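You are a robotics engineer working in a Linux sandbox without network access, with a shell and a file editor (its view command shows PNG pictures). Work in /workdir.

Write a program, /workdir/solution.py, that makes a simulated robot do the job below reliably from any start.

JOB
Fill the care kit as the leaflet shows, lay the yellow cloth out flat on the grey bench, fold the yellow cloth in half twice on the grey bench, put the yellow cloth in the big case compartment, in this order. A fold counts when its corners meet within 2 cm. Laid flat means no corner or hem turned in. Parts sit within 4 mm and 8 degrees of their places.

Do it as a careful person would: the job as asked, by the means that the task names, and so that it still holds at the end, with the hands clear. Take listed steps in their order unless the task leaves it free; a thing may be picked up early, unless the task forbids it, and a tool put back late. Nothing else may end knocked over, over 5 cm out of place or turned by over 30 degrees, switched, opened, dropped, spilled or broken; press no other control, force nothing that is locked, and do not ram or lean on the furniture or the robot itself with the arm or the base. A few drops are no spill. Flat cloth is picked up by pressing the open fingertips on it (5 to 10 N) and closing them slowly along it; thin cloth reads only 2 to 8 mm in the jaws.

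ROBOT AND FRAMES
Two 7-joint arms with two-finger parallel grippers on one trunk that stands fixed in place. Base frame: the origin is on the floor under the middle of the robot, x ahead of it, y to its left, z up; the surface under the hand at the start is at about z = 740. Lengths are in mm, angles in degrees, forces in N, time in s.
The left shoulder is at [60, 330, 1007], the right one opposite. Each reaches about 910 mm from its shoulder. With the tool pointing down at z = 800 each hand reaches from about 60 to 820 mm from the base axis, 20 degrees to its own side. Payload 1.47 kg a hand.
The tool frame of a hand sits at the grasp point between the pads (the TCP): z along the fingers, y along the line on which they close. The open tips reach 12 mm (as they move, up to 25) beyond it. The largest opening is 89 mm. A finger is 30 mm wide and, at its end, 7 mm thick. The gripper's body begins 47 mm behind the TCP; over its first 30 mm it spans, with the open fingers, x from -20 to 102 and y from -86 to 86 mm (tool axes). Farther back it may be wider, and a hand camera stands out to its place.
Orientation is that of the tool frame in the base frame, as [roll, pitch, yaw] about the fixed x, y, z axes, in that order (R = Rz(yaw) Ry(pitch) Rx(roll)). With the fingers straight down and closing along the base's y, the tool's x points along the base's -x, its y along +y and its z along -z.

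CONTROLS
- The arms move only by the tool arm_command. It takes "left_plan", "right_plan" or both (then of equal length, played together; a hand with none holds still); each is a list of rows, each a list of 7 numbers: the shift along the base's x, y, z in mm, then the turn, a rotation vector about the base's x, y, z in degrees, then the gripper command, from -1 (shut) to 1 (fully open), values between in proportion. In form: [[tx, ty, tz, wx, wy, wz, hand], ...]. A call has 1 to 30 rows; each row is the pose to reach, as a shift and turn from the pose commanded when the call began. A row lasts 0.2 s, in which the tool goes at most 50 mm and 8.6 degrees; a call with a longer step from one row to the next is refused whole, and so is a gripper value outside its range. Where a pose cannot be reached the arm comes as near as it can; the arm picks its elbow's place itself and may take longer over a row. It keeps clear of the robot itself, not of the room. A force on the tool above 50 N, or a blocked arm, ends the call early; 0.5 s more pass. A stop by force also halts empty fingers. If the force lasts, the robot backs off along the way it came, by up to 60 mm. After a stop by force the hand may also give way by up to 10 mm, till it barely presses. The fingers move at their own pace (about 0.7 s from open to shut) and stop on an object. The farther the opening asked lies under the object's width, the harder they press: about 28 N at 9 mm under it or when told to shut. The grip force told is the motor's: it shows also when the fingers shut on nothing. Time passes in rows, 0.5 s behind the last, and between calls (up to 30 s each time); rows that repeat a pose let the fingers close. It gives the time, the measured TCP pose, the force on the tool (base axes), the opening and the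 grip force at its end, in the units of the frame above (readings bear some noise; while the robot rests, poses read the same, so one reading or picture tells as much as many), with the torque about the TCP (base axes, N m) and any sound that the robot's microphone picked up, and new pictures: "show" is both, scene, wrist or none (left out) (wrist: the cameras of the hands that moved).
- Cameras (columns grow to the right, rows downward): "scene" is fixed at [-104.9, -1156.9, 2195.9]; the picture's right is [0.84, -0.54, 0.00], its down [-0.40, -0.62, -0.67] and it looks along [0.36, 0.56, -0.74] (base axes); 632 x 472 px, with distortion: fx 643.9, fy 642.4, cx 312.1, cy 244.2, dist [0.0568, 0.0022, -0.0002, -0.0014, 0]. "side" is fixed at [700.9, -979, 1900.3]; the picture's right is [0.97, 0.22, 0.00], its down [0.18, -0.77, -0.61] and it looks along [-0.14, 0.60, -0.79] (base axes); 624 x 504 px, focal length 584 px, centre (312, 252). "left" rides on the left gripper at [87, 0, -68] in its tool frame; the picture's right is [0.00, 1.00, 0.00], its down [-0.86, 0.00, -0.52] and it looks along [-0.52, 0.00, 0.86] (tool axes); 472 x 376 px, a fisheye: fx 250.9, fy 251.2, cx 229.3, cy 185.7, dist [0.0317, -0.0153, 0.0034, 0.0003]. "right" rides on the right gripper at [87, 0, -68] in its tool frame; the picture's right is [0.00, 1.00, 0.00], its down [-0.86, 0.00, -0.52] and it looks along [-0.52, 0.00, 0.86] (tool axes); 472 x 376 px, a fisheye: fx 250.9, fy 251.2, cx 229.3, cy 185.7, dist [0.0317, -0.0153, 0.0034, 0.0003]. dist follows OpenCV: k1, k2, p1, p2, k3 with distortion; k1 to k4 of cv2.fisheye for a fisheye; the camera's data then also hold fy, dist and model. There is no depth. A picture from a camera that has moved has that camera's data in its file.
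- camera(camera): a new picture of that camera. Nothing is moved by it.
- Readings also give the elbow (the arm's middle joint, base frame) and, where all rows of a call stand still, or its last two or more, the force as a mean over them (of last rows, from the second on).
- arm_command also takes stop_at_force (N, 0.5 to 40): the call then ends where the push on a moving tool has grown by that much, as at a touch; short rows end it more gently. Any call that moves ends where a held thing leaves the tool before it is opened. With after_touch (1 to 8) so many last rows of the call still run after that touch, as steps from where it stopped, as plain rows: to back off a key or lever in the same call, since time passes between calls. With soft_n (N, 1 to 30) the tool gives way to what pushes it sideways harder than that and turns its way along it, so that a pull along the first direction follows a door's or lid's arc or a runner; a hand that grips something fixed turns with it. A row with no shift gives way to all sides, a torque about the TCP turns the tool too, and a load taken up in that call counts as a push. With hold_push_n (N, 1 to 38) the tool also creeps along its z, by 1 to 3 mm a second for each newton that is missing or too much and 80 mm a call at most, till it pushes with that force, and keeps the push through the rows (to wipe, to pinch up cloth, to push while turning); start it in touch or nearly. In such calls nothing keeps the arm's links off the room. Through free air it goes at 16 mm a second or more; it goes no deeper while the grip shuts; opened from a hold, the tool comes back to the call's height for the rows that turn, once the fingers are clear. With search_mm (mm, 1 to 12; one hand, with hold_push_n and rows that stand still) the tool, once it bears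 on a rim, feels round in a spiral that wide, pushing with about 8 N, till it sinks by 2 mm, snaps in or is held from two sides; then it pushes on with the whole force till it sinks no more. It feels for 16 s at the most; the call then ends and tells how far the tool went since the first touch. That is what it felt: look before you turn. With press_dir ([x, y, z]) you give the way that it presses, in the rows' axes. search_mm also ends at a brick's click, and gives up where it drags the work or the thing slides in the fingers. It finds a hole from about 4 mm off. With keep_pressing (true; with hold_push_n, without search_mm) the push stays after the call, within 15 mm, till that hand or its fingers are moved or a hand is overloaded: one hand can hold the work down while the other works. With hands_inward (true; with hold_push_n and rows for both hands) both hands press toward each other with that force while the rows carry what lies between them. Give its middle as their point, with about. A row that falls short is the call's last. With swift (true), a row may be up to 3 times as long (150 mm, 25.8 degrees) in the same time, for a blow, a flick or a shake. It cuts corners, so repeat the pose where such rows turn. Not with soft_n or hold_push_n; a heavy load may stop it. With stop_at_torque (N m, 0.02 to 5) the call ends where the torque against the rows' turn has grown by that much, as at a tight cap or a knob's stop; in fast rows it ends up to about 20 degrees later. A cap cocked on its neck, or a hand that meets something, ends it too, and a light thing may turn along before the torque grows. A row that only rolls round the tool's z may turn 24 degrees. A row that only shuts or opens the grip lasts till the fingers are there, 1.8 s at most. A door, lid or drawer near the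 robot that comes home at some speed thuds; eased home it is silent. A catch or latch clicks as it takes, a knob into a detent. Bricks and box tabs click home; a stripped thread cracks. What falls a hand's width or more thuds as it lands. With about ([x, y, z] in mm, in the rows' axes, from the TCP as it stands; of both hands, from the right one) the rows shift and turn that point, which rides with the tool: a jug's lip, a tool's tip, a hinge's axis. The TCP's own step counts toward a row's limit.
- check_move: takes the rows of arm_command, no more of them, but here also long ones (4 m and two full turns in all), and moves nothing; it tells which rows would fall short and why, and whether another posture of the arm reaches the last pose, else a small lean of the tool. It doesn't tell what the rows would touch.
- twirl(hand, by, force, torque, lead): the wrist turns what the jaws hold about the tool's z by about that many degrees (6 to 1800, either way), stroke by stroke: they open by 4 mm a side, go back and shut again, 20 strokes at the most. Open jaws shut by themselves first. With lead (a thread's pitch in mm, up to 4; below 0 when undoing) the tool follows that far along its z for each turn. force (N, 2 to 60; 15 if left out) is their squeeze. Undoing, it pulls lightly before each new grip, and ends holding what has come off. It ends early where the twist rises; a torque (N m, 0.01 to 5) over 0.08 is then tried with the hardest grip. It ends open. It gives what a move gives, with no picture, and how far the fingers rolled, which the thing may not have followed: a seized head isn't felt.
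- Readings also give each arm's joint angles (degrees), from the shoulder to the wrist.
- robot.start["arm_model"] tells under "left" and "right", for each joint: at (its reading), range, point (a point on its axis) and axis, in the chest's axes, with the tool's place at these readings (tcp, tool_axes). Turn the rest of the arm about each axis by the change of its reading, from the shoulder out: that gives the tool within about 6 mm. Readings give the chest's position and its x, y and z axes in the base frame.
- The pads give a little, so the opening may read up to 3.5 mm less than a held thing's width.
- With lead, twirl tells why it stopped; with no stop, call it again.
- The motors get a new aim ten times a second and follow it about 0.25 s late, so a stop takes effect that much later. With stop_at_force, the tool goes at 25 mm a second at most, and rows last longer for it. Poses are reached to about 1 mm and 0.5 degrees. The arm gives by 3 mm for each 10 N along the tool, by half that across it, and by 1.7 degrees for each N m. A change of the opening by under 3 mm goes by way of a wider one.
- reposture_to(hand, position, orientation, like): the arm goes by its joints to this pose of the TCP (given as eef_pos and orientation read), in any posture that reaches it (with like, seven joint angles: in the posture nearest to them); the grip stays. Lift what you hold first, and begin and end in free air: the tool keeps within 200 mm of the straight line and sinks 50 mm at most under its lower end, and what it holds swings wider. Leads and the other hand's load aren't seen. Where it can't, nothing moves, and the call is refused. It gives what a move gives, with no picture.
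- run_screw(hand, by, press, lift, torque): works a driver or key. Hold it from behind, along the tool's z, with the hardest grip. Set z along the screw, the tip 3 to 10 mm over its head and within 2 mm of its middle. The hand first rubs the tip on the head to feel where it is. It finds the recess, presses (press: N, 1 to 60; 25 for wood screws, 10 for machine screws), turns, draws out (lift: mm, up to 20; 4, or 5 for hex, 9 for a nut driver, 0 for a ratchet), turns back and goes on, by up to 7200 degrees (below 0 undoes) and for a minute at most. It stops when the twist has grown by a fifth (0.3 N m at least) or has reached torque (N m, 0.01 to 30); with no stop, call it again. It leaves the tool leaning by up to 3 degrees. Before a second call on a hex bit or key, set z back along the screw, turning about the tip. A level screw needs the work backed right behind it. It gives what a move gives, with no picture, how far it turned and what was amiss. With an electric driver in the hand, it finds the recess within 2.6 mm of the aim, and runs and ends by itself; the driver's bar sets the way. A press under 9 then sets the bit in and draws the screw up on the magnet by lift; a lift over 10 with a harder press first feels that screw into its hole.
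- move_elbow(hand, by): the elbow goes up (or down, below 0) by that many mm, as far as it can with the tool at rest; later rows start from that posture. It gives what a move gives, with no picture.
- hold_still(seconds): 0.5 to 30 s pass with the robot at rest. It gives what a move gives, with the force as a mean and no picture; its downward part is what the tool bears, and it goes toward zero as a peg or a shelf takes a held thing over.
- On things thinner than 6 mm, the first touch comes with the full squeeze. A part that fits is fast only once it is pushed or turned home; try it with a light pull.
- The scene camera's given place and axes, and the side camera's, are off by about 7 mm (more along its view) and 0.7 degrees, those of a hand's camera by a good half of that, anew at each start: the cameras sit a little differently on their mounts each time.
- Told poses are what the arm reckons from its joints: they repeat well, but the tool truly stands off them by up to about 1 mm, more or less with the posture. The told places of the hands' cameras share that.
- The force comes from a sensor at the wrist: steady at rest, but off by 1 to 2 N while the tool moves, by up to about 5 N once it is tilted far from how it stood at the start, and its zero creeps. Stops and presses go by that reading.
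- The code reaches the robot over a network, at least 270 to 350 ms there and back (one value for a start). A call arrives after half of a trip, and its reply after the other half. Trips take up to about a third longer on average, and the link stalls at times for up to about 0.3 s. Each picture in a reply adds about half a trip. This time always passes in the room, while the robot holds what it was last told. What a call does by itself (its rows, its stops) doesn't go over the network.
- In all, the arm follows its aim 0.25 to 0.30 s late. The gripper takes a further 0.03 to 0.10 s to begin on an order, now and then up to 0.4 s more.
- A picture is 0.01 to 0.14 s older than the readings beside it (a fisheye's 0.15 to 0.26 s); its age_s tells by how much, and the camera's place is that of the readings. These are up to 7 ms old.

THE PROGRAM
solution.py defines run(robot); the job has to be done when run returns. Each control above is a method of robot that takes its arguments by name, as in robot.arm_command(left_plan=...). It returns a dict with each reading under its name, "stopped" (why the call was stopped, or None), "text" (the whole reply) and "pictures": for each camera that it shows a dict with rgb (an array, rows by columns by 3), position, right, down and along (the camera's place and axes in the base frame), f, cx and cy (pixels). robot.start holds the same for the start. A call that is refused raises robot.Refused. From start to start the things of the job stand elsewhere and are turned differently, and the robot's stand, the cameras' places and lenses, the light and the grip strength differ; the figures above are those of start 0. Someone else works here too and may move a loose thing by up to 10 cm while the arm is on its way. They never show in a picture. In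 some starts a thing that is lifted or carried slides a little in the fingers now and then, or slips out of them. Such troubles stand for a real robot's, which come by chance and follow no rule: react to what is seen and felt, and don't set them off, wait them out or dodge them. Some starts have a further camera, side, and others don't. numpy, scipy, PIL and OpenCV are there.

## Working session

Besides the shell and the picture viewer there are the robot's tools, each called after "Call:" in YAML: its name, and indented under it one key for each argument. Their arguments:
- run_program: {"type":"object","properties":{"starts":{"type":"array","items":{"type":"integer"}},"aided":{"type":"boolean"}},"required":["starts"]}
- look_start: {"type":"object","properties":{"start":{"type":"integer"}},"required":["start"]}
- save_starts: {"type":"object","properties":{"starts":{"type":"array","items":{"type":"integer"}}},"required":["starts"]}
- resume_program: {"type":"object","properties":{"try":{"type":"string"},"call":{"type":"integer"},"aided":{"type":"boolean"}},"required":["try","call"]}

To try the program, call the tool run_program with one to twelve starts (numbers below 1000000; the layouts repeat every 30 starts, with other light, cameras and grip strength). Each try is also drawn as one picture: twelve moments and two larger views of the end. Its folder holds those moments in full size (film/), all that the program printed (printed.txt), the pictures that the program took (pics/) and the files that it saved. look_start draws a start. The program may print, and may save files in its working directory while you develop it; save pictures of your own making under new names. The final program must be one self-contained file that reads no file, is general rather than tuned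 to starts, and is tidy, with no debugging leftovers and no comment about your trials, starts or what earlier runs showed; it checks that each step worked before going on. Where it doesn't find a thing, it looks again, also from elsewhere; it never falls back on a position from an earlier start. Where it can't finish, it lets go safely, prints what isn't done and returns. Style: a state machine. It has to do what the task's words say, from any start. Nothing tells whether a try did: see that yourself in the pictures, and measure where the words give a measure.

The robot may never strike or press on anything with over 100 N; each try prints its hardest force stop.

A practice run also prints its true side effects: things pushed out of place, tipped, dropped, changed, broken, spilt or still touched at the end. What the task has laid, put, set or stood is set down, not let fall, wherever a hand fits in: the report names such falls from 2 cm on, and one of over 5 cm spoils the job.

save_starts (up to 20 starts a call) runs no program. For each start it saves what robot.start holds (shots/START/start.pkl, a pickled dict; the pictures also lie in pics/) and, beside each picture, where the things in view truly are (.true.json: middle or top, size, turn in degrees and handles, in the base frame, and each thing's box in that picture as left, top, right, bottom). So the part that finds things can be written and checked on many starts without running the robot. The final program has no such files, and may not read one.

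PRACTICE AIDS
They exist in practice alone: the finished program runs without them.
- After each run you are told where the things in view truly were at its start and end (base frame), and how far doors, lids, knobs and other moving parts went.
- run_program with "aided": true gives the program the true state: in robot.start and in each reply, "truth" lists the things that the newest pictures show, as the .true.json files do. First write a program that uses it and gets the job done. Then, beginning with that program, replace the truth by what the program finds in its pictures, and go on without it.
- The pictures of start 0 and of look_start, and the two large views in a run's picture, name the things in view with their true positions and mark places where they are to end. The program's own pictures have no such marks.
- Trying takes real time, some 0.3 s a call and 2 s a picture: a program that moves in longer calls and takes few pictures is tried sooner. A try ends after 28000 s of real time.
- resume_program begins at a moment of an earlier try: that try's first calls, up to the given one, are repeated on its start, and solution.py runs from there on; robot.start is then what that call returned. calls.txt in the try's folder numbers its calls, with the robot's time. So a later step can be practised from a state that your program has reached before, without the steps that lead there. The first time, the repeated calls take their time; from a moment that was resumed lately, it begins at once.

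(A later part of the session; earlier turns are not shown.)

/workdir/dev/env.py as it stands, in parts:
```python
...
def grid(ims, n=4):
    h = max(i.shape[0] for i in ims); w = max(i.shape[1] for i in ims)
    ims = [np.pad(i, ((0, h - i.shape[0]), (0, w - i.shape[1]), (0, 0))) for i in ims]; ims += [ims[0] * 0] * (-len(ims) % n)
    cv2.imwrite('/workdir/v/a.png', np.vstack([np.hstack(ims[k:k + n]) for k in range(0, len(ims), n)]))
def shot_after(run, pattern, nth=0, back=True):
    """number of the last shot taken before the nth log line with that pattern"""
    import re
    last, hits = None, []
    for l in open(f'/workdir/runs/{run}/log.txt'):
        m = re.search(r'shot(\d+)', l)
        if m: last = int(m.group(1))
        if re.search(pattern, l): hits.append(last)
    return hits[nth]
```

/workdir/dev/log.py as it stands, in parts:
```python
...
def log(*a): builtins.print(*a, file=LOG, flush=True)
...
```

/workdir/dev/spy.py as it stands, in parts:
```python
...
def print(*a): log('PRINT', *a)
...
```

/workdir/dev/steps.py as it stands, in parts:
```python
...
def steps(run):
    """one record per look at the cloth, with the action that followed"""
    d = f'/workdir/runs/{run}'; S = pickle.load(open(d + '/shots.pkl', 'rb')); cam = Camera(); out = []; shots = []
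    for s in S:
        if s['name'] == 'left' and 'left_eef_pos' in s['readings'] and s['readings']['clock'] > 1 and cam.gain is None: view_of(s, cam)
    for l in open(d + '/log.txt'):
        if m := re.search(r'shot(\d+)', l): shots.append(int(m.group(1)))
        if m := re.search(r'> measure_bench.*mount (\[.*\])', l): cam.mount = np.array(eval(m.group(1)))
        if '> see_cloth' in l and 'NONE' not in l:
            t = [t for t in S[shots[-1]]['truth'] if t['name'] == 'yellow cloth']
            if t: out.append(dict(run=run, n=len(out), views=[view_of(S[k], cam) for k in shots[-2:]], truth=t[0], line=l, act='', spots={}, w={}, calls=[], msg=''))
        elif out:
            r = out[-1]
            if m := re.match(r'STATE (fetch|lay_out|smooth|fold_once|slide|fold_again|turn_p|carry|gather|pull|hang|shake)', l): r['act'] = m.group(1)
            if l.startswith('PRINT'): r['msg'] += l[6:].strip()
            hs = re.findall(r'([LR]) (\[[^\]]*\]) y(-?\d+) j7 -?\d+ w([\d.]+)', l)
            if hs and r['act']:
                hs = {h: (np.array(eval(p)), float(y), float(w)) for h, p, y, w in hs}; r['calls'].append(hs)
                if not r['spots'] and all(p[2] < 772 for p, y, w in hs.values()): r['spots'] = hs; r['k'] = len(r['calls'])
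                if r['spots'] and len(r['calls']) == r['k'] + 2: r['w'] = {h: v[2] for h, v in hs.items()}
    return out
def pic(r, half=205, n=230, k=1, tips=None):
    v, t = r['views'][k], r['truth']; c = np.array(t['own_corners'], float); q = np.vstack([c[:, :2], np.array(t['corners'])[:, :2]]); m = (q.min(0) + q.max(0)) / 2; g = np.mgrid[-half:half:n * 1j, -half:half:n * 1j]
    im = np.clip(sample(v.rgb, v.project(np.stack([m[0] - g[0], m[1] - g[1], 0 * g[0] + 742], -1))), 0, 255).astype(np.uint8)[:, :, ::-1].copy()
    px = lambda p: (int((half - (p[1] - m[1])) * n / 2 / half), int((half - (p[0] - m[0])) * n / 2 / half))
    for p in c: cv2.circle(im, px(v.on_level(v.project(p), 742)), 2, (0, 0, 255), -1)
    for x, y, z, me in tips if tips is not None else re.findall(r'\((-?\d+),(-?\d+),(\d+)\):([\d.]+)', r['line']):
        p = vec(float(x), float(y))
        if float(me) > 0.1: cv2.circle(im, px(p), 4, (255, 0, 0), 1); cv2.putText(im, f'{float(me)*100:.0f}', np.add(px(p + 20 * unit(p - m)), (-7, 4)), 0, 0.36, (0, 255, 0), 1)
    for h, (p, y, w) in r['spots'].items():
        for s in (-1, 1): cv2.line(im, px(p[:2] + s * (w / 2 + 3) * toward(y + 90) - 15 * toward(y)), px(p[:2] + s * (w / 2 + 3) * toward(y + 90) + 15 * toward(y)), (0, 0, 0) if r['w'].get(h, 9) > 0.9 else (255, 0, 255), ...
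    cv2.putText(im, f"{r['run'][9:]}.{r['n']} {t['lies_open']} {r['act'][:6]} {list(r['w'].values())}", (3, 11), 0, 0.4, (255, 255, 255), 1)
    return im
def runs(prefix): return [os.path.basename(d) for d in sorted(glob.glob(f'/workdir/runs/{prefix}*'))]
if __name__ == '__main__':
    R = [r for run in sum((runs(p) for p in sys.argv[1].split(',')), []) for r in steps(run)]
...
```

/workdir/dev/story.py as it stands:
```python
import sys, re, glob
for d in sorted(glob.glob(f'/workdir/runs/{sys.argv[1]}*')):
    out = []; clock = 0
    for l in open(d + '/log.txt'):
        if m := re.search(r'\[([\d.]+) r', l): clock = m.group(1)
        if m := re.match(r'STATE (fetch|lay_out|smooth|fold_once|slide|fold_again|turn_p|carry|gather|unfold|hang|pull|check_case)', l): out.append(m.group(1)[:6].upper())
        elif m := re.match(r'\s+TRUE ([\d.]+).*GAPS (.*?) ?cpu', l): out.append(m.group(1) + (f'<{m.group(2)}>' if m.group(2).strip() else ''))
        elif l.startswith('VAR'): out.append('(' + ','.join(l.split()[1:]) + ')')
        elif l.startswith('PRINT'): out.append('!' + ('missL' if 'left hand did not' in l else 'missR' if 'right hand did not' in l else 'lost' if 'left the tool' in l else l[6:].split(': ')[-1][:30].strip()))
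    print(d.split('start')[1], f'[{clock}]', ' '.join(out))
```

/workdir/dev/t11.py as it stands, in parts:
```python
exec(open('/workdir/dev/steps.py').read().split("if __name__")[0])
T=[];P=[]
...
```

Call:
run_program:
  starts: [0,1,2,3,4,7,8,9,11,15,21,25]
  aided: true

```text
start 0: the program ran to its end; ended at 522 s after 216 calls; force stops 0; side effects: none; picture: runs/047_start0/film.png
truly, at the start (base frame, mm): wax tin middle [499.0, -196.0, 760.0], turned 71.0 degrees; round sponge middle [502.0, -603.0, 761.0], turned -96.0 degrees; oil bottle middle [573.0, -247.0, 790.0], turned 93.0 degrees; grease tub middle [509.0, -367.0, 770.0], turned 22.0 degrees; paint bottle middle [597.0, -495.0, 777.0], turned 13.0 degrees; saddle brush middle [669.0, -324.0, 756.0], turned -92.0 degrees; yellow cloth middle [426.0, 172.0, 757.0], its own corners [[300.0, 163.0, 742.0], [402.0, 167.0, 741.0], [568.0, 227.0, 741.0], [397.0, 110.0, 741.0]], 26% lying open; grey bench top [585.0, -200.0, 740.0], turned -90.0 degrees; big case compartment top [343.0, -337.0, 757.0], turned -90.0 degrees; care kit work board middle [415.0, -400.0, 746.0], turned -90.0 degrees; care kit case middle [343.0, -400.0, 767.0], turned -90.0 degrees
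truly, at the end (base frame, mm): wax tin middle [499.0, -196.0, 760.0], turned 71.0 degrees; round sponge middle [502.0, -603.0, 761.0], turned -96.0 degrees; oil bottle middle [573.0, -247.0, 790.0], turned 93.0 degrees; grease tub middle [509.0, -367.0, 770.0], turned 22.0 degrees; paint bottle middle [597.0, -495.0, 777.0], turned 13.0 degrees; saddle brush middle [669.0, -324.0, 756.0], turned -92.0 degrees; yellow cloth middle [347.0, 319.0, 740.0], its own corners [[270.0, 162.0, 742.0], [273.0, 470.0, 727.0], [274.0, 472.0, 724.0], [270.0, 165.0, 741.0]], 49% lying open; grey bench top [585.0, -200.0, 740.0], turned -90.0 degrees; big case compartment top [343.0, -337.0, 757.0], turned -90.0 degrees; care kit work board middle [415.0, -400.0, 746.0], turned -90.0 degrees; care kit case middle [343.0, -400.0, 767.0], turned -90.0 degrees; care kit leaflet middle [777.0, -414.0, 873.0], turned -95.0 degrees

start 1: the program ran to its end; ended at 527 s after 214 calls; force stops 0; side effects: care cloth is still touched; picture: runs/047_start1/film.png
truly, at the start (base frame, mm): wax tin middle [666.0, -120.0, 765.0], turned 135.0 degrees; round sponge middle [628.0, -496.0, 763.0], turned -73.0 degrees; oil bottle middle [732.0, -401.0, 773.0], turned 121.0 degrees; grease tub middle [589.0, -260.0, 770.0], turned -153.0 degrees; paint bottle middle [686.0, -326.0, 777.0], turned -105.0 degrees; saddle brush middle [673.0, -247.0, 768.0], turned 124.0 degrees; yellow cloth middle [558.0, 264.0, 755.0], its own corners [[452.0, 201.0, 741.0], [540.0, 260.0, 741.0], [669.0, 381.0, 741.0], [609.0, 181.0, 741.0]], 27% lying open; grey bench top [685.0, -100.0, 740.0], turned -90.0 degrees; big case compartment top [443.0, -237.0, 757.0], turned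 -90.0 degrees; care kit case middle [443.0, -300.0, 767.0], turned -90.0 degrees
truly, at the end (base frame, mm): wax tin middle [666.0, -120.0, 765.0], turned 135.0 degrees; round sponge middle [628.0, -496.0, 763.0], turned -73.0 degrees; oil bottle middle [732.0, -401.0, 773.0], turned 121.0 degrees; grease tub middle [589.0, -260.0, 770.0], turned -153.0 degrees; paint bottle middle [686.0, -326.0, 777.0], turned -105.0 degrees; saddle brush middle [673.0, -247.0, 768.0], turned 124.0 degrees; yellow cloth middle [451.0, -302.0, 874.0], its own corners [[519.0, -272.0, 924.0], [523.0, -276.0, 928.0], [530.0, -284.0, 928.0], [513.0, -268.0, 922.0]], 11% lying open; grey bench top [685.0, -100.0, 740.0], turned -90.0 degrees; big case compartment top [443.0, -237.0, 757.0], turned -90.0 degrees; care kit case middle [443.0, -300.0, 767.0], turned -90.0 degrees; care kit work board middle [515.0, -300.0, 746.0], turned -90.0 degrees; care kit leaflet middle [840.0, -307.0, 873.0], turned -90.0 degrees

start 2: the program ran to its end; ended at 521 s after 238 calls; force stops 0; side effects: care cloth is still touched; picture: runs/047_start2/film.png
truly, at the start (base frame, mm): wax tin middle [739.0, -155.0, 762.0], turned -131.0 degrees; round sponge middle [652.0, -281.0, 767.0], turned -105.0 degrees; oil bottle middle [670.0, -553.0, 778.0], turned -104.0 degrees; grease tub middle [712.0, -294.0, 770.0], turned 9.0 degrees; paint bottle middle [743.0, -492.0, 777.0], turned -168.0 degrees; saddle brush middle [729.0, -410.0, 768.0], turned 60.0 degrees; yellow cloth middle [667.0, 245.0, 756.0], its own corners [[567.0, 182.0, 741.0], [652.0, 223.0, 740.0], [778.0, 366.0, 741.0], [702.0, 161.0, 741.0]], 28% lying open; grey bench top [735.0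, -150.0, 740.0], turned -90.0 degrees; big case compartment top [493.0, -287.0, 757.0], turned -90.0 degrees; care kit case middle [493.0, -350.0, 767.0], turned -90.0 degrees; care kit work board middle [565.0, -350.0, 746.0], turned -90.0 degrees; care kit leaflet middle [911.0, -353.0, 873.0], turned -89.0 degrees
truly, at the end (base frame, mm): wax tin middle [739.0, -155.0, 762.0], turned -131.0 degrees; round sponge middle [652.0, -281.0, 767.0], turned -105.0 degrees; oil bottle middle [670.0, -553.0, 778.0], turned -104.0 degrees; grease tub middle [712.0, -294.0, 770.0], turned 9.0 degrees; paint bottle middle [743.0, -492.0, 777.0], turned -168.0 degrees; saddle brush middle [729.0, -410.0, 768.0], turned 60.0 degrees; yellow cloth middle [435.0, 369.0, 742.0], its own corners [[361.0, 209.0, 741.0], [363.0, 525.0, 741.0], [364.0, 529.0, 742.0], [360.0, 214.0, 741.0]], 50% lying open; grey bench top [735.0, -150.0, 740.0], turned -90.0 degrees; big case compartment top [493.0, -287.0, 757.0], turned -90.0 degrees; care kit case middle [493.0, -350.0, 767.0], turned -90.0 degrees; care kit work board middle [565.0, -350.0, 746.0], turned -90.0 degrees

start 3: the program ran to its end; ended at 521 s after 221 calls; force stops 0; side effects: none; picture: runs/047_start3/film.png
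truly, at the start (base frame, mm): wax tin middle [533.0, -95.0, 765.0], turned 174.0 degrees; round sponge middle [491.0, -457.0, 755.0], turned -22.0 degrees; oil bottle middle [550.0, -432.0, 790.0], turned 93.0 degrees; grease tub middle [639.0, -154.0, 758.0], turned -89.0 degrees; paint bottle middle [477.0, -335.0, 777.0], turned 71.0 degrees; saddle brush middle [576.0, -334.0, 768.0], turned 103.0 degrees; yellow cloth middle [539.0, 314.0, 758.0], its own corners [[412.0, 306.0, 742.0], [515.0, 314.0, 741.0], [658.0, 398.0, 741.0], [546.0, 247.0, 741.0]], 25% lying open; grey bench top [585.0, -50.0, 740.0], turned -90.0 degrees; big case compartment top [343.0, -187.0, 757.0], turned -90.0 degrees; care kit work board middle [415.0, -250.0, 746.0], turned -90.0 degrees; care kit case middle [343.0, -250.0, 767.0], turned -90.0 degrees; care kit leaflet middle [766.0, -254.0, 873.0], turned -94.0 degrees
truly, at the end (base frame, mm): wax tin middle [533.0, -95.0, 765.0], turned 174.0 degrees; round sponge middle [491.0, -457.0, 755.0], turned -22.0 degrees; oil bottle middle [550.0, -432.0, 790.0], turned 93.0 degrees; grease tub middle [639.0, -154.0, 758.0], turned -89.0 degrees; paint bottle middle [477.0, -335.0, 777.0], turned 71.0 degrees; saddle brush middle [576.0, -334.0, 768.0], turned 103.0 degrees; yellow cloth middle [345.0, -171.0, 760.0], its own corners [[418.0, -91.0, 759.0], [423.0, -98.0, 761.0], [425.0, -109.0, 760.0], [417.0, -96.0, 758.0]], 26% lying open; grey bench top [585.0, -50.0, 740.0], turned -90.0 degrees; big case compartment top [343.0, -187.0, 757.0], turned -90.0 degrees; care kit case middle [343.0, -250.0, 767.0], turned -90.0 degrees; care kit work board middle [415.0, -250.0, 746.0], turned -90.0 degrees

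start 4: the program ran to its end; ended at 521 s after 221 calls; force stops 0; side effects: care cloth is still touched; picture: runs/047_start4/film.png
truly, at the start (base frame, mm): wax tin middle [552.0, -156.0, 762.0], turned 34.0 degrees; round sponge middle [491.0, -241.0, 767.0], turned -101.0 degrees; oil bottle middle [591.0, -254.0, 790.0], turned -176.0 degrees; grease tub middle [487.0, -371.0, 770.0], turned -72.0 degrees; paint bottle middle [551.0, -482.0, 777.0], turned -5.0 degrees; saddle brush middle [537.0, -560.0, 764.0], turned -109.0 degrees; yellow cloth middle [502.0, 257.0, 758.0], its own corners [[388.0, 267.0, 741.0], [478.0, 241.0, 745.0], [630.0, 296.0, 741.0], [515.0, 183.0, 741.0]], 22% lying open; grey bench top [585.0, -150.0, 740.0], turned -90.0 degrees; big case compartment top [343.0, -287.0, 757.0], turned -90.0 degrees; care kit leaflet middle [761.0, -368.0, 873.0], turned -87.0 degrees; care kit work board middle [415.0, -350.0, 746.0], turned -90.0 degrees; care kit case middle [343.0, -350.0, 767.0], turned -90.0 degrees
truly, at the end (base frame, mm): wax tin middle [552.0, -156.0, 762.0], turned 34.0 degrees; round sponge middle [491.0, -241.0, 767.0], turned -101.0 degrees; oil bottle middle [591.0, -254.0, 790.0], turned -176.0 degrees; grease tub middle [487.0, -371.0, 770.0], turned -72.0 degrees; paint bottle middle [551.0, -482.0, 777.0], turned -5.0 degrees; saddle brush middle [537.0, -560.0, 764.0], turned -109.0 degrees; yellow cloth middle [351.0, -360.0, 877.0], its own corners [[408.0, -314.0, 922.0], [413.0, -334.0, 919.0], [413.0, -315.0, 917.0], [411.0, -315.0, 917.0]], 13% lying open; grey bench top [585.0, -150.0, 740.0], turned -90.0 degrees; big case compartment top [343.0, -287.0, 757.0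], turned -90.0 degrees; care kit case middle [343.0, -350.0, 767.0], turned -90.0 degrees; care kit work board middle [415.0, -350.0, 746.0], turned -90.0 degrees; care kit leaflet middle [761.0, -368.0, 873.0], turned -87.0 degrees

start 7: the program ran to its end; ended at 521 s after 224 calls; force stops 0; side effects: care cloth is still touched; picture: runs/047_start7/film.png
truly, at the start (base frame, mm): wax tin middle [564.0, -39.0, 759.0], turned 12.0 degrees; round sponge middle [565.0, -371.0, 767.0], turned 161.0 degrees; oil bottle middle [481.0, -455.0, 778.0], turned -127.0 degrees; grease tub middle [588.0, -116.0, 770.0], turned -105.0 degrees; paint bottle middle [540.0, -480.0, 765.0], turned 92.0 degrees; saddle brush middle [511.0, -278.0, 768.0], turned -175.0 degrees; yellow cloth middle [430.0, 346.0, 759.0], its own corners [[313.0, 317.0, 741.0], [405.0, 340.0, 741.0], [533.0, 431.0, 741.0], [502.0, 311.0, 741.0]], 20% lying open; grey bench top [585.0, -50.0, 740.0], turned -90.0 degrees; big case compartment top [343.0, -187.0, 757.0], turned -90.0 degrees; care kit work board middle [415.0, -250.0, 746.0], turned -90.0 degrees; care kit case middle [343.0, -250.0, 767.0], turned -90.0 degrees; care kit leaflet middle [752.0, -229.0, 873.0], turned -92.0 degrees
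truly, at the end (base frame, mm): wax tin middle [564.0, -39.0, 759.0], turned 12.0 degrees; round sponge middle [565.0, -371.0, 767.0], turned 161.0 degrees; oil bottle middle [481.0, -455.0, 778.0], turned -127.0 degrees; grease tub middle [588.0, -116.0, 770.0], turned -105.0 degrees; paint bottle middle [540.0, -480.0, 765.0], turned 92.0 degrees; saddle brush middle [511.0, -278.0, 768.0], turned -175.0 degrees; yellow cloth middle [343.0, 390.0, 744.0], its own corners [[274.0, 313.0, 741.0], [276.0, 311.0, 741.0], [266.0, 325.0, 742.0], [266.0, 328.0, 743.0]], 27% lying open; grey bench top [585.0, -50.0, 740.0], turned -90.0 degrees; big case compartment top [343.0, -187.0, 757.0], turned -90.0 degrees; care kit work board middle [415.0, -250.0, 746.0], turned -90.0 degrees; care kit case middle [343.0, -250.0, 767.0], turned -90.0 degrees; care kit leaflet middle [752.0, -229.0, 873.0], turned -92.0 degrees

start 8: the program ran to its end; ended at 522 s after 226 calls; force stops 0; side effects: care cloth is still touched; picture: runs/047_start8/film.png
truly, at the start (base frame, mm): wax tin middle [686.0, -68.0, 765.0], turned -92.0 degrees; round sponge middle [600.0, -298.0, 767.0], turned 11.0 degrees; oil bottle middle [624.0, -371.0, 790.0], turned 21.0 degrees; grease tub middle [631.0, 6.0, 763.0], turned -131.0 degrees; paint bottle middle [706.0, -410.0, 765.0], turned 83.0 degrees; saddle brush middle [673.0, -200.0, 768.0], turned -90.0 degrees; yellow cloth middle [552.0, 353.0, 755.0], its own corners [[439.0, 361.0, 741.0], [529.0, 346.0, 741.0], [670.0, 416.0, 741.0], [541.0, 265.0, 741.0]], 26% lying open; grey bench top [685.0, 0.0, 740.0], turned -90.0 degrees; big case compartment top [443.0, -137.0, 757.0], turned -90.0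 degrees
truly, at the end (base frame, mm): wax tin middle [686.0, -68.0, 765.0], turned -92.0 degrees; round sponge middle [600.0, -298.0, 767.0], turned 11.0 degrees; oil bottle middle [624.0, -371.0, 790.0], turned 21.0 degrees; grease tub middle [631.0, 6.0, 763.0], turned -131.0 degrees; paint bottle middle [706.0, -410.0, 765.0], turned 83.0 degrees; saddle brush middle [673.0, -200.0, 768.0], turned -90.0 degrees; yellow cloth middle [382.0, 518.0, 742.0], its own corners [[305.0, 363.0, 741.0], [316.0, 680.0, 743.0], [314.0, 676.0, 745.0], [305.0, 364.0, 742.0]], 51% lying open; grey bench top [685.0, 0.0, 740.0], turned -90.0 degrees; big case compartment top [443.0, -137.0, 757.0], turned -90.0 degrees; care kit case middle [443.0, -200.0, 767.0], turned -90.0 degrees; care kit work board middle [515.0, -200.0, 746.0], turned -90.0 degrees

start 9: the program ran to its end; ended at 526 s after 228 calls; force stops 0; side effects: none; picture: runs/047_start9/film.png
truly, at the start (base frame, mm): wax tin middle [549.0, -387.0, 765.0], turned -22.0 degrees; round sponge middle [619.0, -302.0, 767.0], turned -78.0 degrees; oil bottle middle [648.0, -451.0, 790.0], turned -96.0 degrees; grease tub middle [544.0, -314.0, 770.0], turned -149.0 degrees; paint bottle middle [568.0, -518.0, 777.0], turned 32.0 degrees; saddle brush middle [576.0, -134.0, 763.0], turned 50.0 degrees; yellow cloth middle [486.0, 220.0, 761.0], its own corners [[377.0, 167.0, 743.0], [468.0, 201.0, 740.0], [579.0, 331.0, 741.0], [498.0, 148.0, 741.0]], 26% lying open; grey bench top [635.0, -150.0, 740.0], turned -90.0 degrees; big case compartment top [393.0, -287.0, 757.0], turned -90.0 degrees; care kit case middle [393.0, -350.0, 767.0], turned -90.0 degrees
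truly, at the end (base frame, mm): wax tin middle [549.0, -387.0, 765.0], turned -22.0 degrees; round sponge middle [619.0, -302.0, 767.0], turned -78.0 degrees; oil bottle middle [648.0, -451.0, 790.0], turned -96.0 degrees; grease tub middle [544.0, -314.0, 770.0], turned -149.0 degrees; paint bottle middle [568.0, -518.0, 777.0], turned 32.0 degrees; saddle brush middle [576.0, -134.0, 763.0], turned 50.0 degrees; yellow cloth middle [346.0, 367.0, 741.0], its own corners [[276.0, 206.0, 741.0], [275.0, 209.0, 741.0], [277.0, 525.0, 740.0], [271.0, 520.0, 737.0]], 52% lying open; grey bench top [635.0, -150.0, 740.0], turned -90.0 degrees; big case compartment top [393.0, -287.0, 757.0], turned -90.0 degrees; care kit case middle [393.0, -350.0, 767.0], turned -90.0 degrees; care kit work board middle [465.0, -350.0, 746.0], turned -90.0 degrees; care kit leaflet middle [811.0, -323.0, 873.0], turned -92.0 degrees

start 11: the program ran to its end; ended at 521 s after 226 calls; force stops 0; side effects: none; picture: runs/047_start11/film.png
truly, at the start (base frame, mm): wax tin middle [635.0, -101.0, 765.0], turned -99.0 degrees; round sponge middle [637.0, -28.0, 755.0], turned -13.0 degrees; oil bottle middle [627.0, -465.0, 778.0], turned 98.0 degrees; grease tub middle [672.0, -386.0, 770.0], turned 10.0 degrees; paint bottle middle [627.0, -252.0, 777.0], turned 63.0 degrees; saddle brush middle [677.0, -288.0, 768.0], turned 96.0 degrees; yellow cloth middle [595.0, 377.0, 755.0], its own corners [[483.0, 390.0, 741.0], [571.0, 375.0, 740.0], [724.0, 424.0, 741.0], [580.0, 282.0, 741.0]], 27% lying open; grey bench top [685.0, -50.0, 740.0], turned -90.0 degrees; big case compartment top [443.0, -187.0, 757.0], turned -90.0 degrees; care kit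 case middle [443.0, -250.0, 767.0], turned -90.0 degrees; care kit work board middle [515.0, -250.0, 746.0], turned -90.0 degrees
truly, at the end (base frame, mm): wax tin middle [635.0, -101.0, 765.0], turned -99.0 degrees; round sponge middle [637.0, -28.0, 755.0], turned -13.0 degrees; oil bottle middle [627.0, -465.0, 778.0], turned 98.0 degrees; grease tub middle [672.0, -386.0, 770.0], turned 10.0 degrees; paint bottle middle [627.0, -252.0, 777.0], turned 63.0 degrees; saddle brush middle [677.0, -288.0, 768.0], turned 96.0 degrees; yellow cloth middle [394.0, 549.0, 742.0], its own corners [[473.0, 620.0, 738.0], [476.0, 605.0, 743.0], [467.0, 623.0, 727.0], [466.0, 622.0, 734.0]], 26% lying open; grey bench top [685.0, -50.0, 740.0], turned -90.0 degrees; big case compartment top [443.0, -187.0, 757.0], turned -90.0 degrees; care kit case middle [443.0, -250.0, 767.0], turned -90.0 degrees; care kit work board middle [515.0, -250.0, 746.0], turned -90.0 degrees

start 15: the program ran to its end; ended at 520 s after 220 calls; force stops 0; side effects: none; picture: runs/047_start15/film.png
truly, at the start (base frame, mm): wax tin middle [648.0, -136.0, 753.0], turned 67.0 degrees; round sponge middle [663.0, -469.0, 767.0], turned 135.0 degrees; oil bottle middle [594.0, -528.0, 790.0], turned -20.0 degrees; grease tub middle [687.0, -566.0, 758.0], turned 1.0 degrees; paint bottle middle [695.0, -403.0, 777.0], turned 61.0 degrees; saddle brush middle [644.0, -306.0, 768.0], turned 167.0 degrees; yellow cloth middle [590.0, 276.0, 756.0], its own corners [[471.0, 251.0, 741.0], [564.0, 263.0, 741.0], [694.0, 371.0, 741.0], [620.0, 192.0, 741.0]], 24% lying open; grey bench top [685.0, -150.0, 740.0], turned -90.0 degrees; big case compartment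 top [443.0, -287.0, 757.0], turned -90.0 degrees; care kit case middle [443.0, -350.0, 767.0], turned -90.0 degrees
truly, at the end (base frame, mm): wax tin middle [648.0, -136.0, 753.0], turned 67.0 degrees; round sponge middle [663.0, -469.0, 767.0], turned 135.0 degrees; oil bottle middle [594.0, -528.0, 790.0], turned -20.0 degrees; grease tub middle [687.0, -566.0, 758.0], turned 1.0 degrees; paint bottle middle [695.0, -403.0, 777.0], turned 61.0 degrees; saddle brush middle [644.0, -306.0, 768.0], turned 167.0 degrees; yellow cloth middle [448.0, -271.0, 760.0], its own corners [[522.0, -193.0, 759.0], [522.0, -202.0, 760.0], [525.0, -206.0, 760.0], [523.0, -197.0, 758.0]], 26% lying open; grey bench top [685.0, -150.0, 740.0], turned -90.0 degrees; big case compartment top [443.0, -287.0, 757.0], turned -90.0 degrees; care kit work board middle [515.0, -350.0, 746.0], turned -90.0 degrees; care kit case middle [443.0, -350.0, 767.0], turned -90.0 degrees; care kit leaflet middle [873.0, -320.0, 873.0], turned -81.0 degrees

start 21: the program ran to its end; ended at 522 s after 216 calls; force stops 0; side effects: care cloth is still touched; picture: runs/047_start21/film.png
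truly, at the start (base frame, mm): wax tin middle [565.0, -175.0, 765.0], turned -90.0 degrees; round sponge middle [544.0, -83.0, 755.0], turned 103.0 degrees; oil bottle middle [633.0, -537.0, 755.0], turned -174.0 degrees; grease tub middle [542.0, -468.0, 770.0], turned 81.0 degrees; paint bottle middle [630.0, -166.0, 777.0], turned -107.0 degrees; saddle brush middle [577.0, -234.0, 768.0], turned 179.0 degrees; yellow cloth middle [513.0, 282.0, 760.0], its own corners [[418.0, 224.0, 741.0], [502.0, 265.0, 740.0], [571.0, 411.0, 741.0], [509.0, 238.0, 750.0]], 18% lying open; grey bench top [635.0, -100.0, 740.0], turned -90.0 degrees; big case compartment top [393.0, -237.0, 757.0], turned -90.0 degrees; care kit case middle [393.0, -300.0, 767.0], turned -90.0 degrees; care kit work board middle [465.0, -300.0, 746.0], turned -90.0 degrees
truly, at the end (base frame, mm): wax tin middle [565.0, -175.0, 765.0], turned -90.0 degrees; round sponge middle [544.0, -83.0, 755.0], turned 103.0 degrees; oil bottle middle [633.0, -537.0, 755.0], turned -174.0 degrees; grease tub middle [542.0, -468.0, 770.0], turned 81.0 degrees; paint bottle middle [630.0, -166.0, 777.0], turned -107.0 degrees; saddle brush middle [577.0, -234.0, 768.0], turned 179.0 degrees; yellow cloth middle [398.0, -307.0, 880.0], its own corners [[455.0, -258.0, 927.0], [450.0, -263.0, 920.0], [473.0, -277.0, 939.0], [475.0, -274.0, 938.0]], 11% lying open; grey bench top [635.0, -100.0, 740.0], turned -90.0 degrees; big case compartment top [393.0, -237.0, 757.0], turned -90.0 degrees; care kit case middle [393.0, -300.0, 767.0], turned -90.0 degrees; care kit work board middle [465.0, -300.0, 746.0], turned -90.0 degrees; care kit leaflet middle [832.0, -316.0, 873.0], turned -89.0 degrees

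start 25: the program ran to its end; ended at 521 s after 227 calls; force stops 0; side effects: care cloth is still touched; picture: runs/047_start25/film.png
truly, at the start (base frame, mm): wax tin middle [499.0, -96.0, 765.0], turned -166.0 degrees; round sponge middle [505.0, -210.0, 767.0], turned -90.0 degrees; oil bottle middle [576.0, -479.0, 778.0], turned -178.0 degrees; grease tub middle [585.0, -157.0, 770.0], turned 63.0 degrees; paint bottle middle [506.0, -463.0, 752.0], turned 174.0 degrees; saddle brush middle [621.0, -265.0, 756.0], turned -85.0 degrees; yellow cloth middle [459.0, 304.0, 759.0], its own corners [[354.0, 242.0, 741.0], [439.0, 294.0, 741.0], [529.0, 440.0, 741.0], [490.0, 216.0, 741.0]], 29% lying open; grey bench top [585.0, -50.0, 740.0], turned -90.0 degrees; big case compartment top [343.0, -187.0, 757.0], turned -90.0 degrees; care kit work board middle [415.0, -250.0, 746.0], turned -90.0 degrees; care kit case middle [343.0, -250.0, 767.0], turned -90.0 degrees; care kit leaflet middle [758.0, -267.0, 873.0], turned -92.0 degrees
truly, at the end (base frame, mm): wax tin middle [499.0, -96.0, 765.0], turned -166.0 degrees; round sponge middle [505.0, -210.0, 767.0], turned -90.0 degrees; oil bottle middle [576.0, -479.0, 778.0], turned -178.0 degrees; grease tub middle [585.0, -157.0, 770.0], turned 63.0 degrees; paint bottle middle [506.0, -463.0, 752.0], turned 174.0 degrees; saddle brush middle [621.0, -265.0, 756.0], turned -85.0 degrees; yellow cloth middle [344.0, 391.0, 746.0], its own corners [[272.0, 312.0, 741.0], [288.0, 320.0, 749.0], [285.0, 324.0, 747.0], [271.0, 318.0, 741.0]], 26% lying open; grey bench top [585.0, -50.0, 740.0], turned -90.0 degrees; big case compartment top [343.0, -187.0, 757.0], turned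 -90.0 degrees; care kit work board middle [415.0, -250.0, 746.0], turned -90.0 degrees; care kit case middle [343.0, -250.0, 767.0], turned -90.0 degrees; care kit leaflet middle [758.0, -267.0, 873.0], turned -92.0 degrees
```

```bash
cd /workdir && export OMP_NUM_THREADS=1 && python3 dev/story.py 047 | sed 's/!CRASH.*//' && cat > dev/t12.py <<'E'
exec(open('/workdir/dev/steps.py').read().split("if __name__")[0])
import sys
out=[]
for run in runs(sys.argv[1]):
    R=steps(run); L=open(f'/workdir/runs/{run}/log.txt').read().split('> see_cloth')
    L=[l for l in L[1:] if not l.startswith(' NONE')]
    for a,b,l in zip(R,R[1:],L):
        m=re.search(r'VAR (\d+_\d+[hy]) (\d+) (\S+)',l)
        if m and b['truth']['lies_open']>0.78:
            im=pic(dict(b,spots={},w={},act=''),half=190,n=200,tips=[])
            cv2.putText(im,f"{m.group(1)} {m.group(2)} {m.group(3)}",(3,195),0,0.4,(255,255,255),1)
            out.append((m.group(1),b['truth']['lies_open'],im))
out.sort(key=lambda o:(o[0].split('_')[1][0],int(o[0].split('_')[0]),o[0][-1]))
grid([o[2] for o in out],8)
import itertools
for k,g in itertools.groupby(out,lambda o:o[0][:-1]): print(k,[o[0][-1]+str(o[1]) for o in g])
E
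python3 dev/t12.py 047
```

```text
0 [518.6] 0.26<13:57> FETCH 0.49 LAY_OU (16_0h,239,264/264/14/10) 0.92 LAY_OU (30_0y,278,11/11/259/258) 0.8 LAY_OU (6_9h,276,263/268/15/16) 0.95 LAY_OU (30_0y,277,10/12/261/257) 0.89 SMOOTH 0.88 SMOOTH 0.98 SMOOTH 1.0 FOLD_O 0.52<03:3 12:3> SLIDE 0.5<03:3 12:2> SLIDE FOLD_A (aside,12) !the force on the tool changed 0.49<03:3 12:3> 0.49<03:3 12:3> SLIDE FOLD_A (aside,12) !the force on the tool changed 
1 [520.0] 0.27 LAY_OU !missL 0.31 FETCH 0.66 LAY_OU (16_9h,277,264/261/13/13) 0.89 LAY_OU (16_0y,276,10/10/260/257) 0.95 LAY_OU (30_9h,280,268/269/14/13) 0.81 SMOOTH 0.78 LAY_OU (6_9y,282,9/10/260/255) 0.99 (forced0) FOLD_O 0.5<03:4 12:5> SLIDE 0.51<03:4 12:4> SLIDE FOLD_A (aside,12) 0.26<03:3 12:8 01:4 23:11 02:9 13:4> TURN_P 0.26<03:5 12:11 01:3 23:15 02:11 13:8> TURN_P CARRY 
11 [518.8] 0.27 FETCH 0.65 LAY_OU (30_9y,274,13/108/242/11) 0.74 LAY_OU (30_0h,283,263/11/15/267) 0.9 LAY_OU (16_9y,277,11/257/259/11) 0.99 (FLAT) LAY_OU (0_0h,281,268/14/13/268) 1.0 FOLD_O 0.5<01:6 23:3> SLIDE 0.5<01:4 23:4> SLIDE FOLD_A (aside,24) 0.27<03:7 12:24 01:16 23:4 02:9 13:20> TURN_P 0.26<03:8 12:25 01:16 23:6 02:12 13:20> TURN_P CARRY !the force on the tool changed 0.26<03:8 12:25 01:16 23:7 02:12 13:20> 0.26<03:8 12:25 01:16 23:7 02:12 13:20> (forced2) TURN_P CARRY !the force on the tool changed 0.26<03:8 12:25 01:16 23:7 02:12 13:21> 0.26<03:8 12:25 01:16 23:7 02:12 13:21> (forced2) TURN_P CARRY 
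15 [519.1] 0.24 FETCH 0.67 LAY_OU (16_0h,270,270/264/10/8) 0.88 LAY_OU (16_9y,277,11/9/259/257) 0.99 (FLAT) LAY_OU (6_9h,280,271/266/11/16) 1.0 (FLAT) LAY_OU (16_0y,279,12/9/259/261) 0.98 FOLD_O 0.49<03:3 12:4> SLIDE 0.49<03:3 12:5> SLIDE FOLD_A (aside,12) !the force on the tool changed 0.49<03:3 12:5> 0.49<03:3 12:5> SLIDE FOLD_A (aside,0) 0.26<03:3 12:5 01:7 23:6 02:8 13:7> TURN_P 0.26<03:6 12:5 01:8 23:9 02:10 13:9> TURN_P CARRY CHECK_ !The job is done. 0.26<03:4 12:5 01:9 23:9 02:13 13:5>
2 [517.3] 0.28 FETCH 0.6 LAY_OU (0_0h,281,270/264/14/12) 0.99 (FLAT) LAY_OU (30_0y,278,9/10/260/258) 0.8 LAY_OU (30_0h,279,267/268/14/15) 0.87 LAY_OU (16_0y,279,7/11/260/258) 1.0 FOLD_O 0.5<03:6 12:4> SLIDE 0.49<03:5 12:8> SLIDE FOLD_A (aside,0) !the force on the tool changed 0.49<03:5 12:8> 0.49<03:5 12:8> SLIDE FOLD_A (aside,24) !the force on the tool changed 0.49<03:5 12:7> 0.49<03:5 12:7> SLIDE FOLD_A (aside,0) !the force on the tool changed 0.49<03:5 12:7> 0.49<03:5 12:7> SLIDE FOLD_A (aside,0) !the force on the tool changed 0.49<03:5 12:7> 0.49<03:5 12:7> SLIDE FOLD_A (aside,12) 
21 [515.4] 0.18<13:29> LAY_OU (6_9y,372,52/199/-2/137) 0.54 LAY_OU (30_9h,277,262/11/14/269) 0.81 LAY_OU (30_9y,278,8/254/257/11) 0.98 LAY_OU (30_9h,279,265/12/11/268) 0.83 SMOOTH 0.88 LAY_OU (6_9y,279,9/256/256/11) 0.98 FOLD_O 0.51<01:6 23:2> SLIDE 0.52<01:4 23:6> SLIDE FOLD_A (aside,24) 0.27<03:11 12:9 01:4 23:4 02:12 13:8> TURN_P 0.26<03:12 12:12 01:4 23:3 02:14 13:11> TURN_P 0.25<03:15 12:17 01:3 23:5 02:18 13:15> TURN_P CARRY 
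25 [518.9] 0.29 FETCH 0.56 LAY_OU (30_0h,269,268/264/14/6) 0.8 LAY_OU (30_0y,278,9/10/260/253) 0.8 LAY_OU (30_9h,270,270/267/14/13) 0.8 LAY_OU (16_0y,277,10/10/261/260) 0.86 LAY_OU (30_9h,278,267/269/11/13) 0.83 SMOOTH 0.76 LAY_OU (6_9y,281,10/10/257/259) 0.99 FOLD_O 0.5<03:8 12:6> SLIDE 0.5<03:6 12:12> SLIDE FOLD_A (aside,12) 
3 [516.2] 0.25 FETCH 0.6 LAY_OU (16_9y,269,25/170/249/13) 0.72 LAY_OU (0_0h,272,270/265/14/17) 0.96 LAY_OU (0_0y,275,11/11/258/260) 0.99 (FLAT) LAY_OU (16_9h,276,270/269/15/16) 0.88 LAY_OU (16_9y,280,12/12/259/258) !the arm was blocked (arm near 0.98 FOLD_O 0.52<03:5 12:4> SLIDE 0.49<03:5 12:15> SLIDE FOLD_A (aside,12) 0.27<03:5 12:11 01:4 23:12 02:14 13:5> TURN_P 0.26<03:6 12:12 01:9 23:15 02:15 13:12> TURN_P CARRY CHECK_ 
4 [514.7] 0.22 LAY_OU (30_0y,269,44/255/130/111) 0.63 LAY_OU (30_9h,267,-5/14/271/218) 0.92 LAY_OU (6_9y,277,258/248/13/10) 0.96 LAY_OU (0_0y,280,257/247/11/10) 0.99 LAY_OU (30_9y,280,258/248/11/11) 0.9 SMOOTH 0.95 SMOOTH 0.97 (forced0) FOLD_O 0.49<03:5 12:22> SLIDE 0.51<03:5 12:22> SLIDE FOLD_A (aside,0) 0.27<03:4 12:19 01:19 23:1 02:3 13:19> TURN_P 0.26<03:3 12:20 01:20 23:1 02:3 13:20> TURN_P CARRY 
7 [519.4] 0.2 FETCH 0.66 LAY_OU (30_0y,233,182/24/10/248) 0.73 LAY_OU (16_0h,280,15/266/267/11) 0.97 LAY_OU (30_0y,274,261/13/9/257) 0.94 SMOOTH 0.98 SMOOTH 0.98 SMOOTH 0.98 SMOOTH 1.0 (forced0) FOLD_O 0.5<01:2 23:3> SLIDE 0.49<01:3 23:3> SLIDE FOLD_A (aside,24) !the force on the tool changed 0.49<01:3 23:3> 0.49<01:3 23:3> SLIDE FOLD_A (aside,24) 0.27<03:16 12:17 01:2 23:2 02:14 13:18> (forced2) TURN_P 
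8 [518.5] 0.26 FETCH !missL 0.27 FETCH 0.28 LAY_OU (16_9y,327,55/197/10/152) 0.4<13:41> LAY_OU (30_0h,236,259/12/-5/-13) 0.5<13:44> LAY_OU (30_9h,258,13/24/245/-24) 0.53<13:45> LAY_OU (30_0h,270,14/12/266/190) 0.9 SMOOTH 0.95 SMOOTH 0.96 SMOOTH 0.98 (forced0) FOLD_O 0.49<03:1 12:4> SLIDE 0.51<03:1 12:10> SLIDE FOLD_A (aside,0) !the force on the tool changed 0.51<03:1 12:10> 0.51<03:1 12:10> SLIDE FOLD_A (aside,12) 
9 [519.2] 0.26 LAY_OU (16_9y,276,45/153/27/137) 0.42<13:23> LAY_OU (6_9h,254,11/254/265/14) 0.85 LAY_OU (16_9y,276,253/11/39/252) 0.88 LAY_OU (30_9h,275,6/266/256/15) 0.86 LAY_OU (0_0y,276,257/11/31/246) 0.96 SMOOTH 0.98 SMOOTH 0.99 FOLD_O 0.52<01:4 23:12> SLIDE 0.52<01:3 23:8> SLIDE FOLD_A (aside,12) !the force on the tool changed 0.52<01:3 23:8> 0.52<01:3 23:8> SLIDE FOLD_A (aside,24) !the force on the tool changed 0.52<01:3 23:8> 0.52<01:3 23:8> SLIDE FOLD_A (aside,12) 
0_0 ['h1.0', 'h0.99', 'h0.96', 'y0.99', 'y0.99', 'y0.96']
16_0 ['h0.92', 'h0.88', 'h0.97', 'y0.95', 'y0.98', 'y1.0', 'y0.86']
30_0 ['h0.9', 'h0.87', 'h0.8', 'h0.9', 'y0.8', 'y0.89', 'y0.8', 'y0.8', 'y0.94']
6_9 ['h0.95', 'h1.0', 'h0.85', 'y0.99', 'y0.98', 'y0.99', 'y0.96']
16_9 ['h0.89', 'h0.88', 'y0.99', 'y0.99', 'y0.98', 'y0.88']
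30_9 ['h0.81', 'h0.81', 'h0.83', 'h0.8', 'h0.83', 'h0.92', 'h0.86', 'y0.98', 'y0.9']
```

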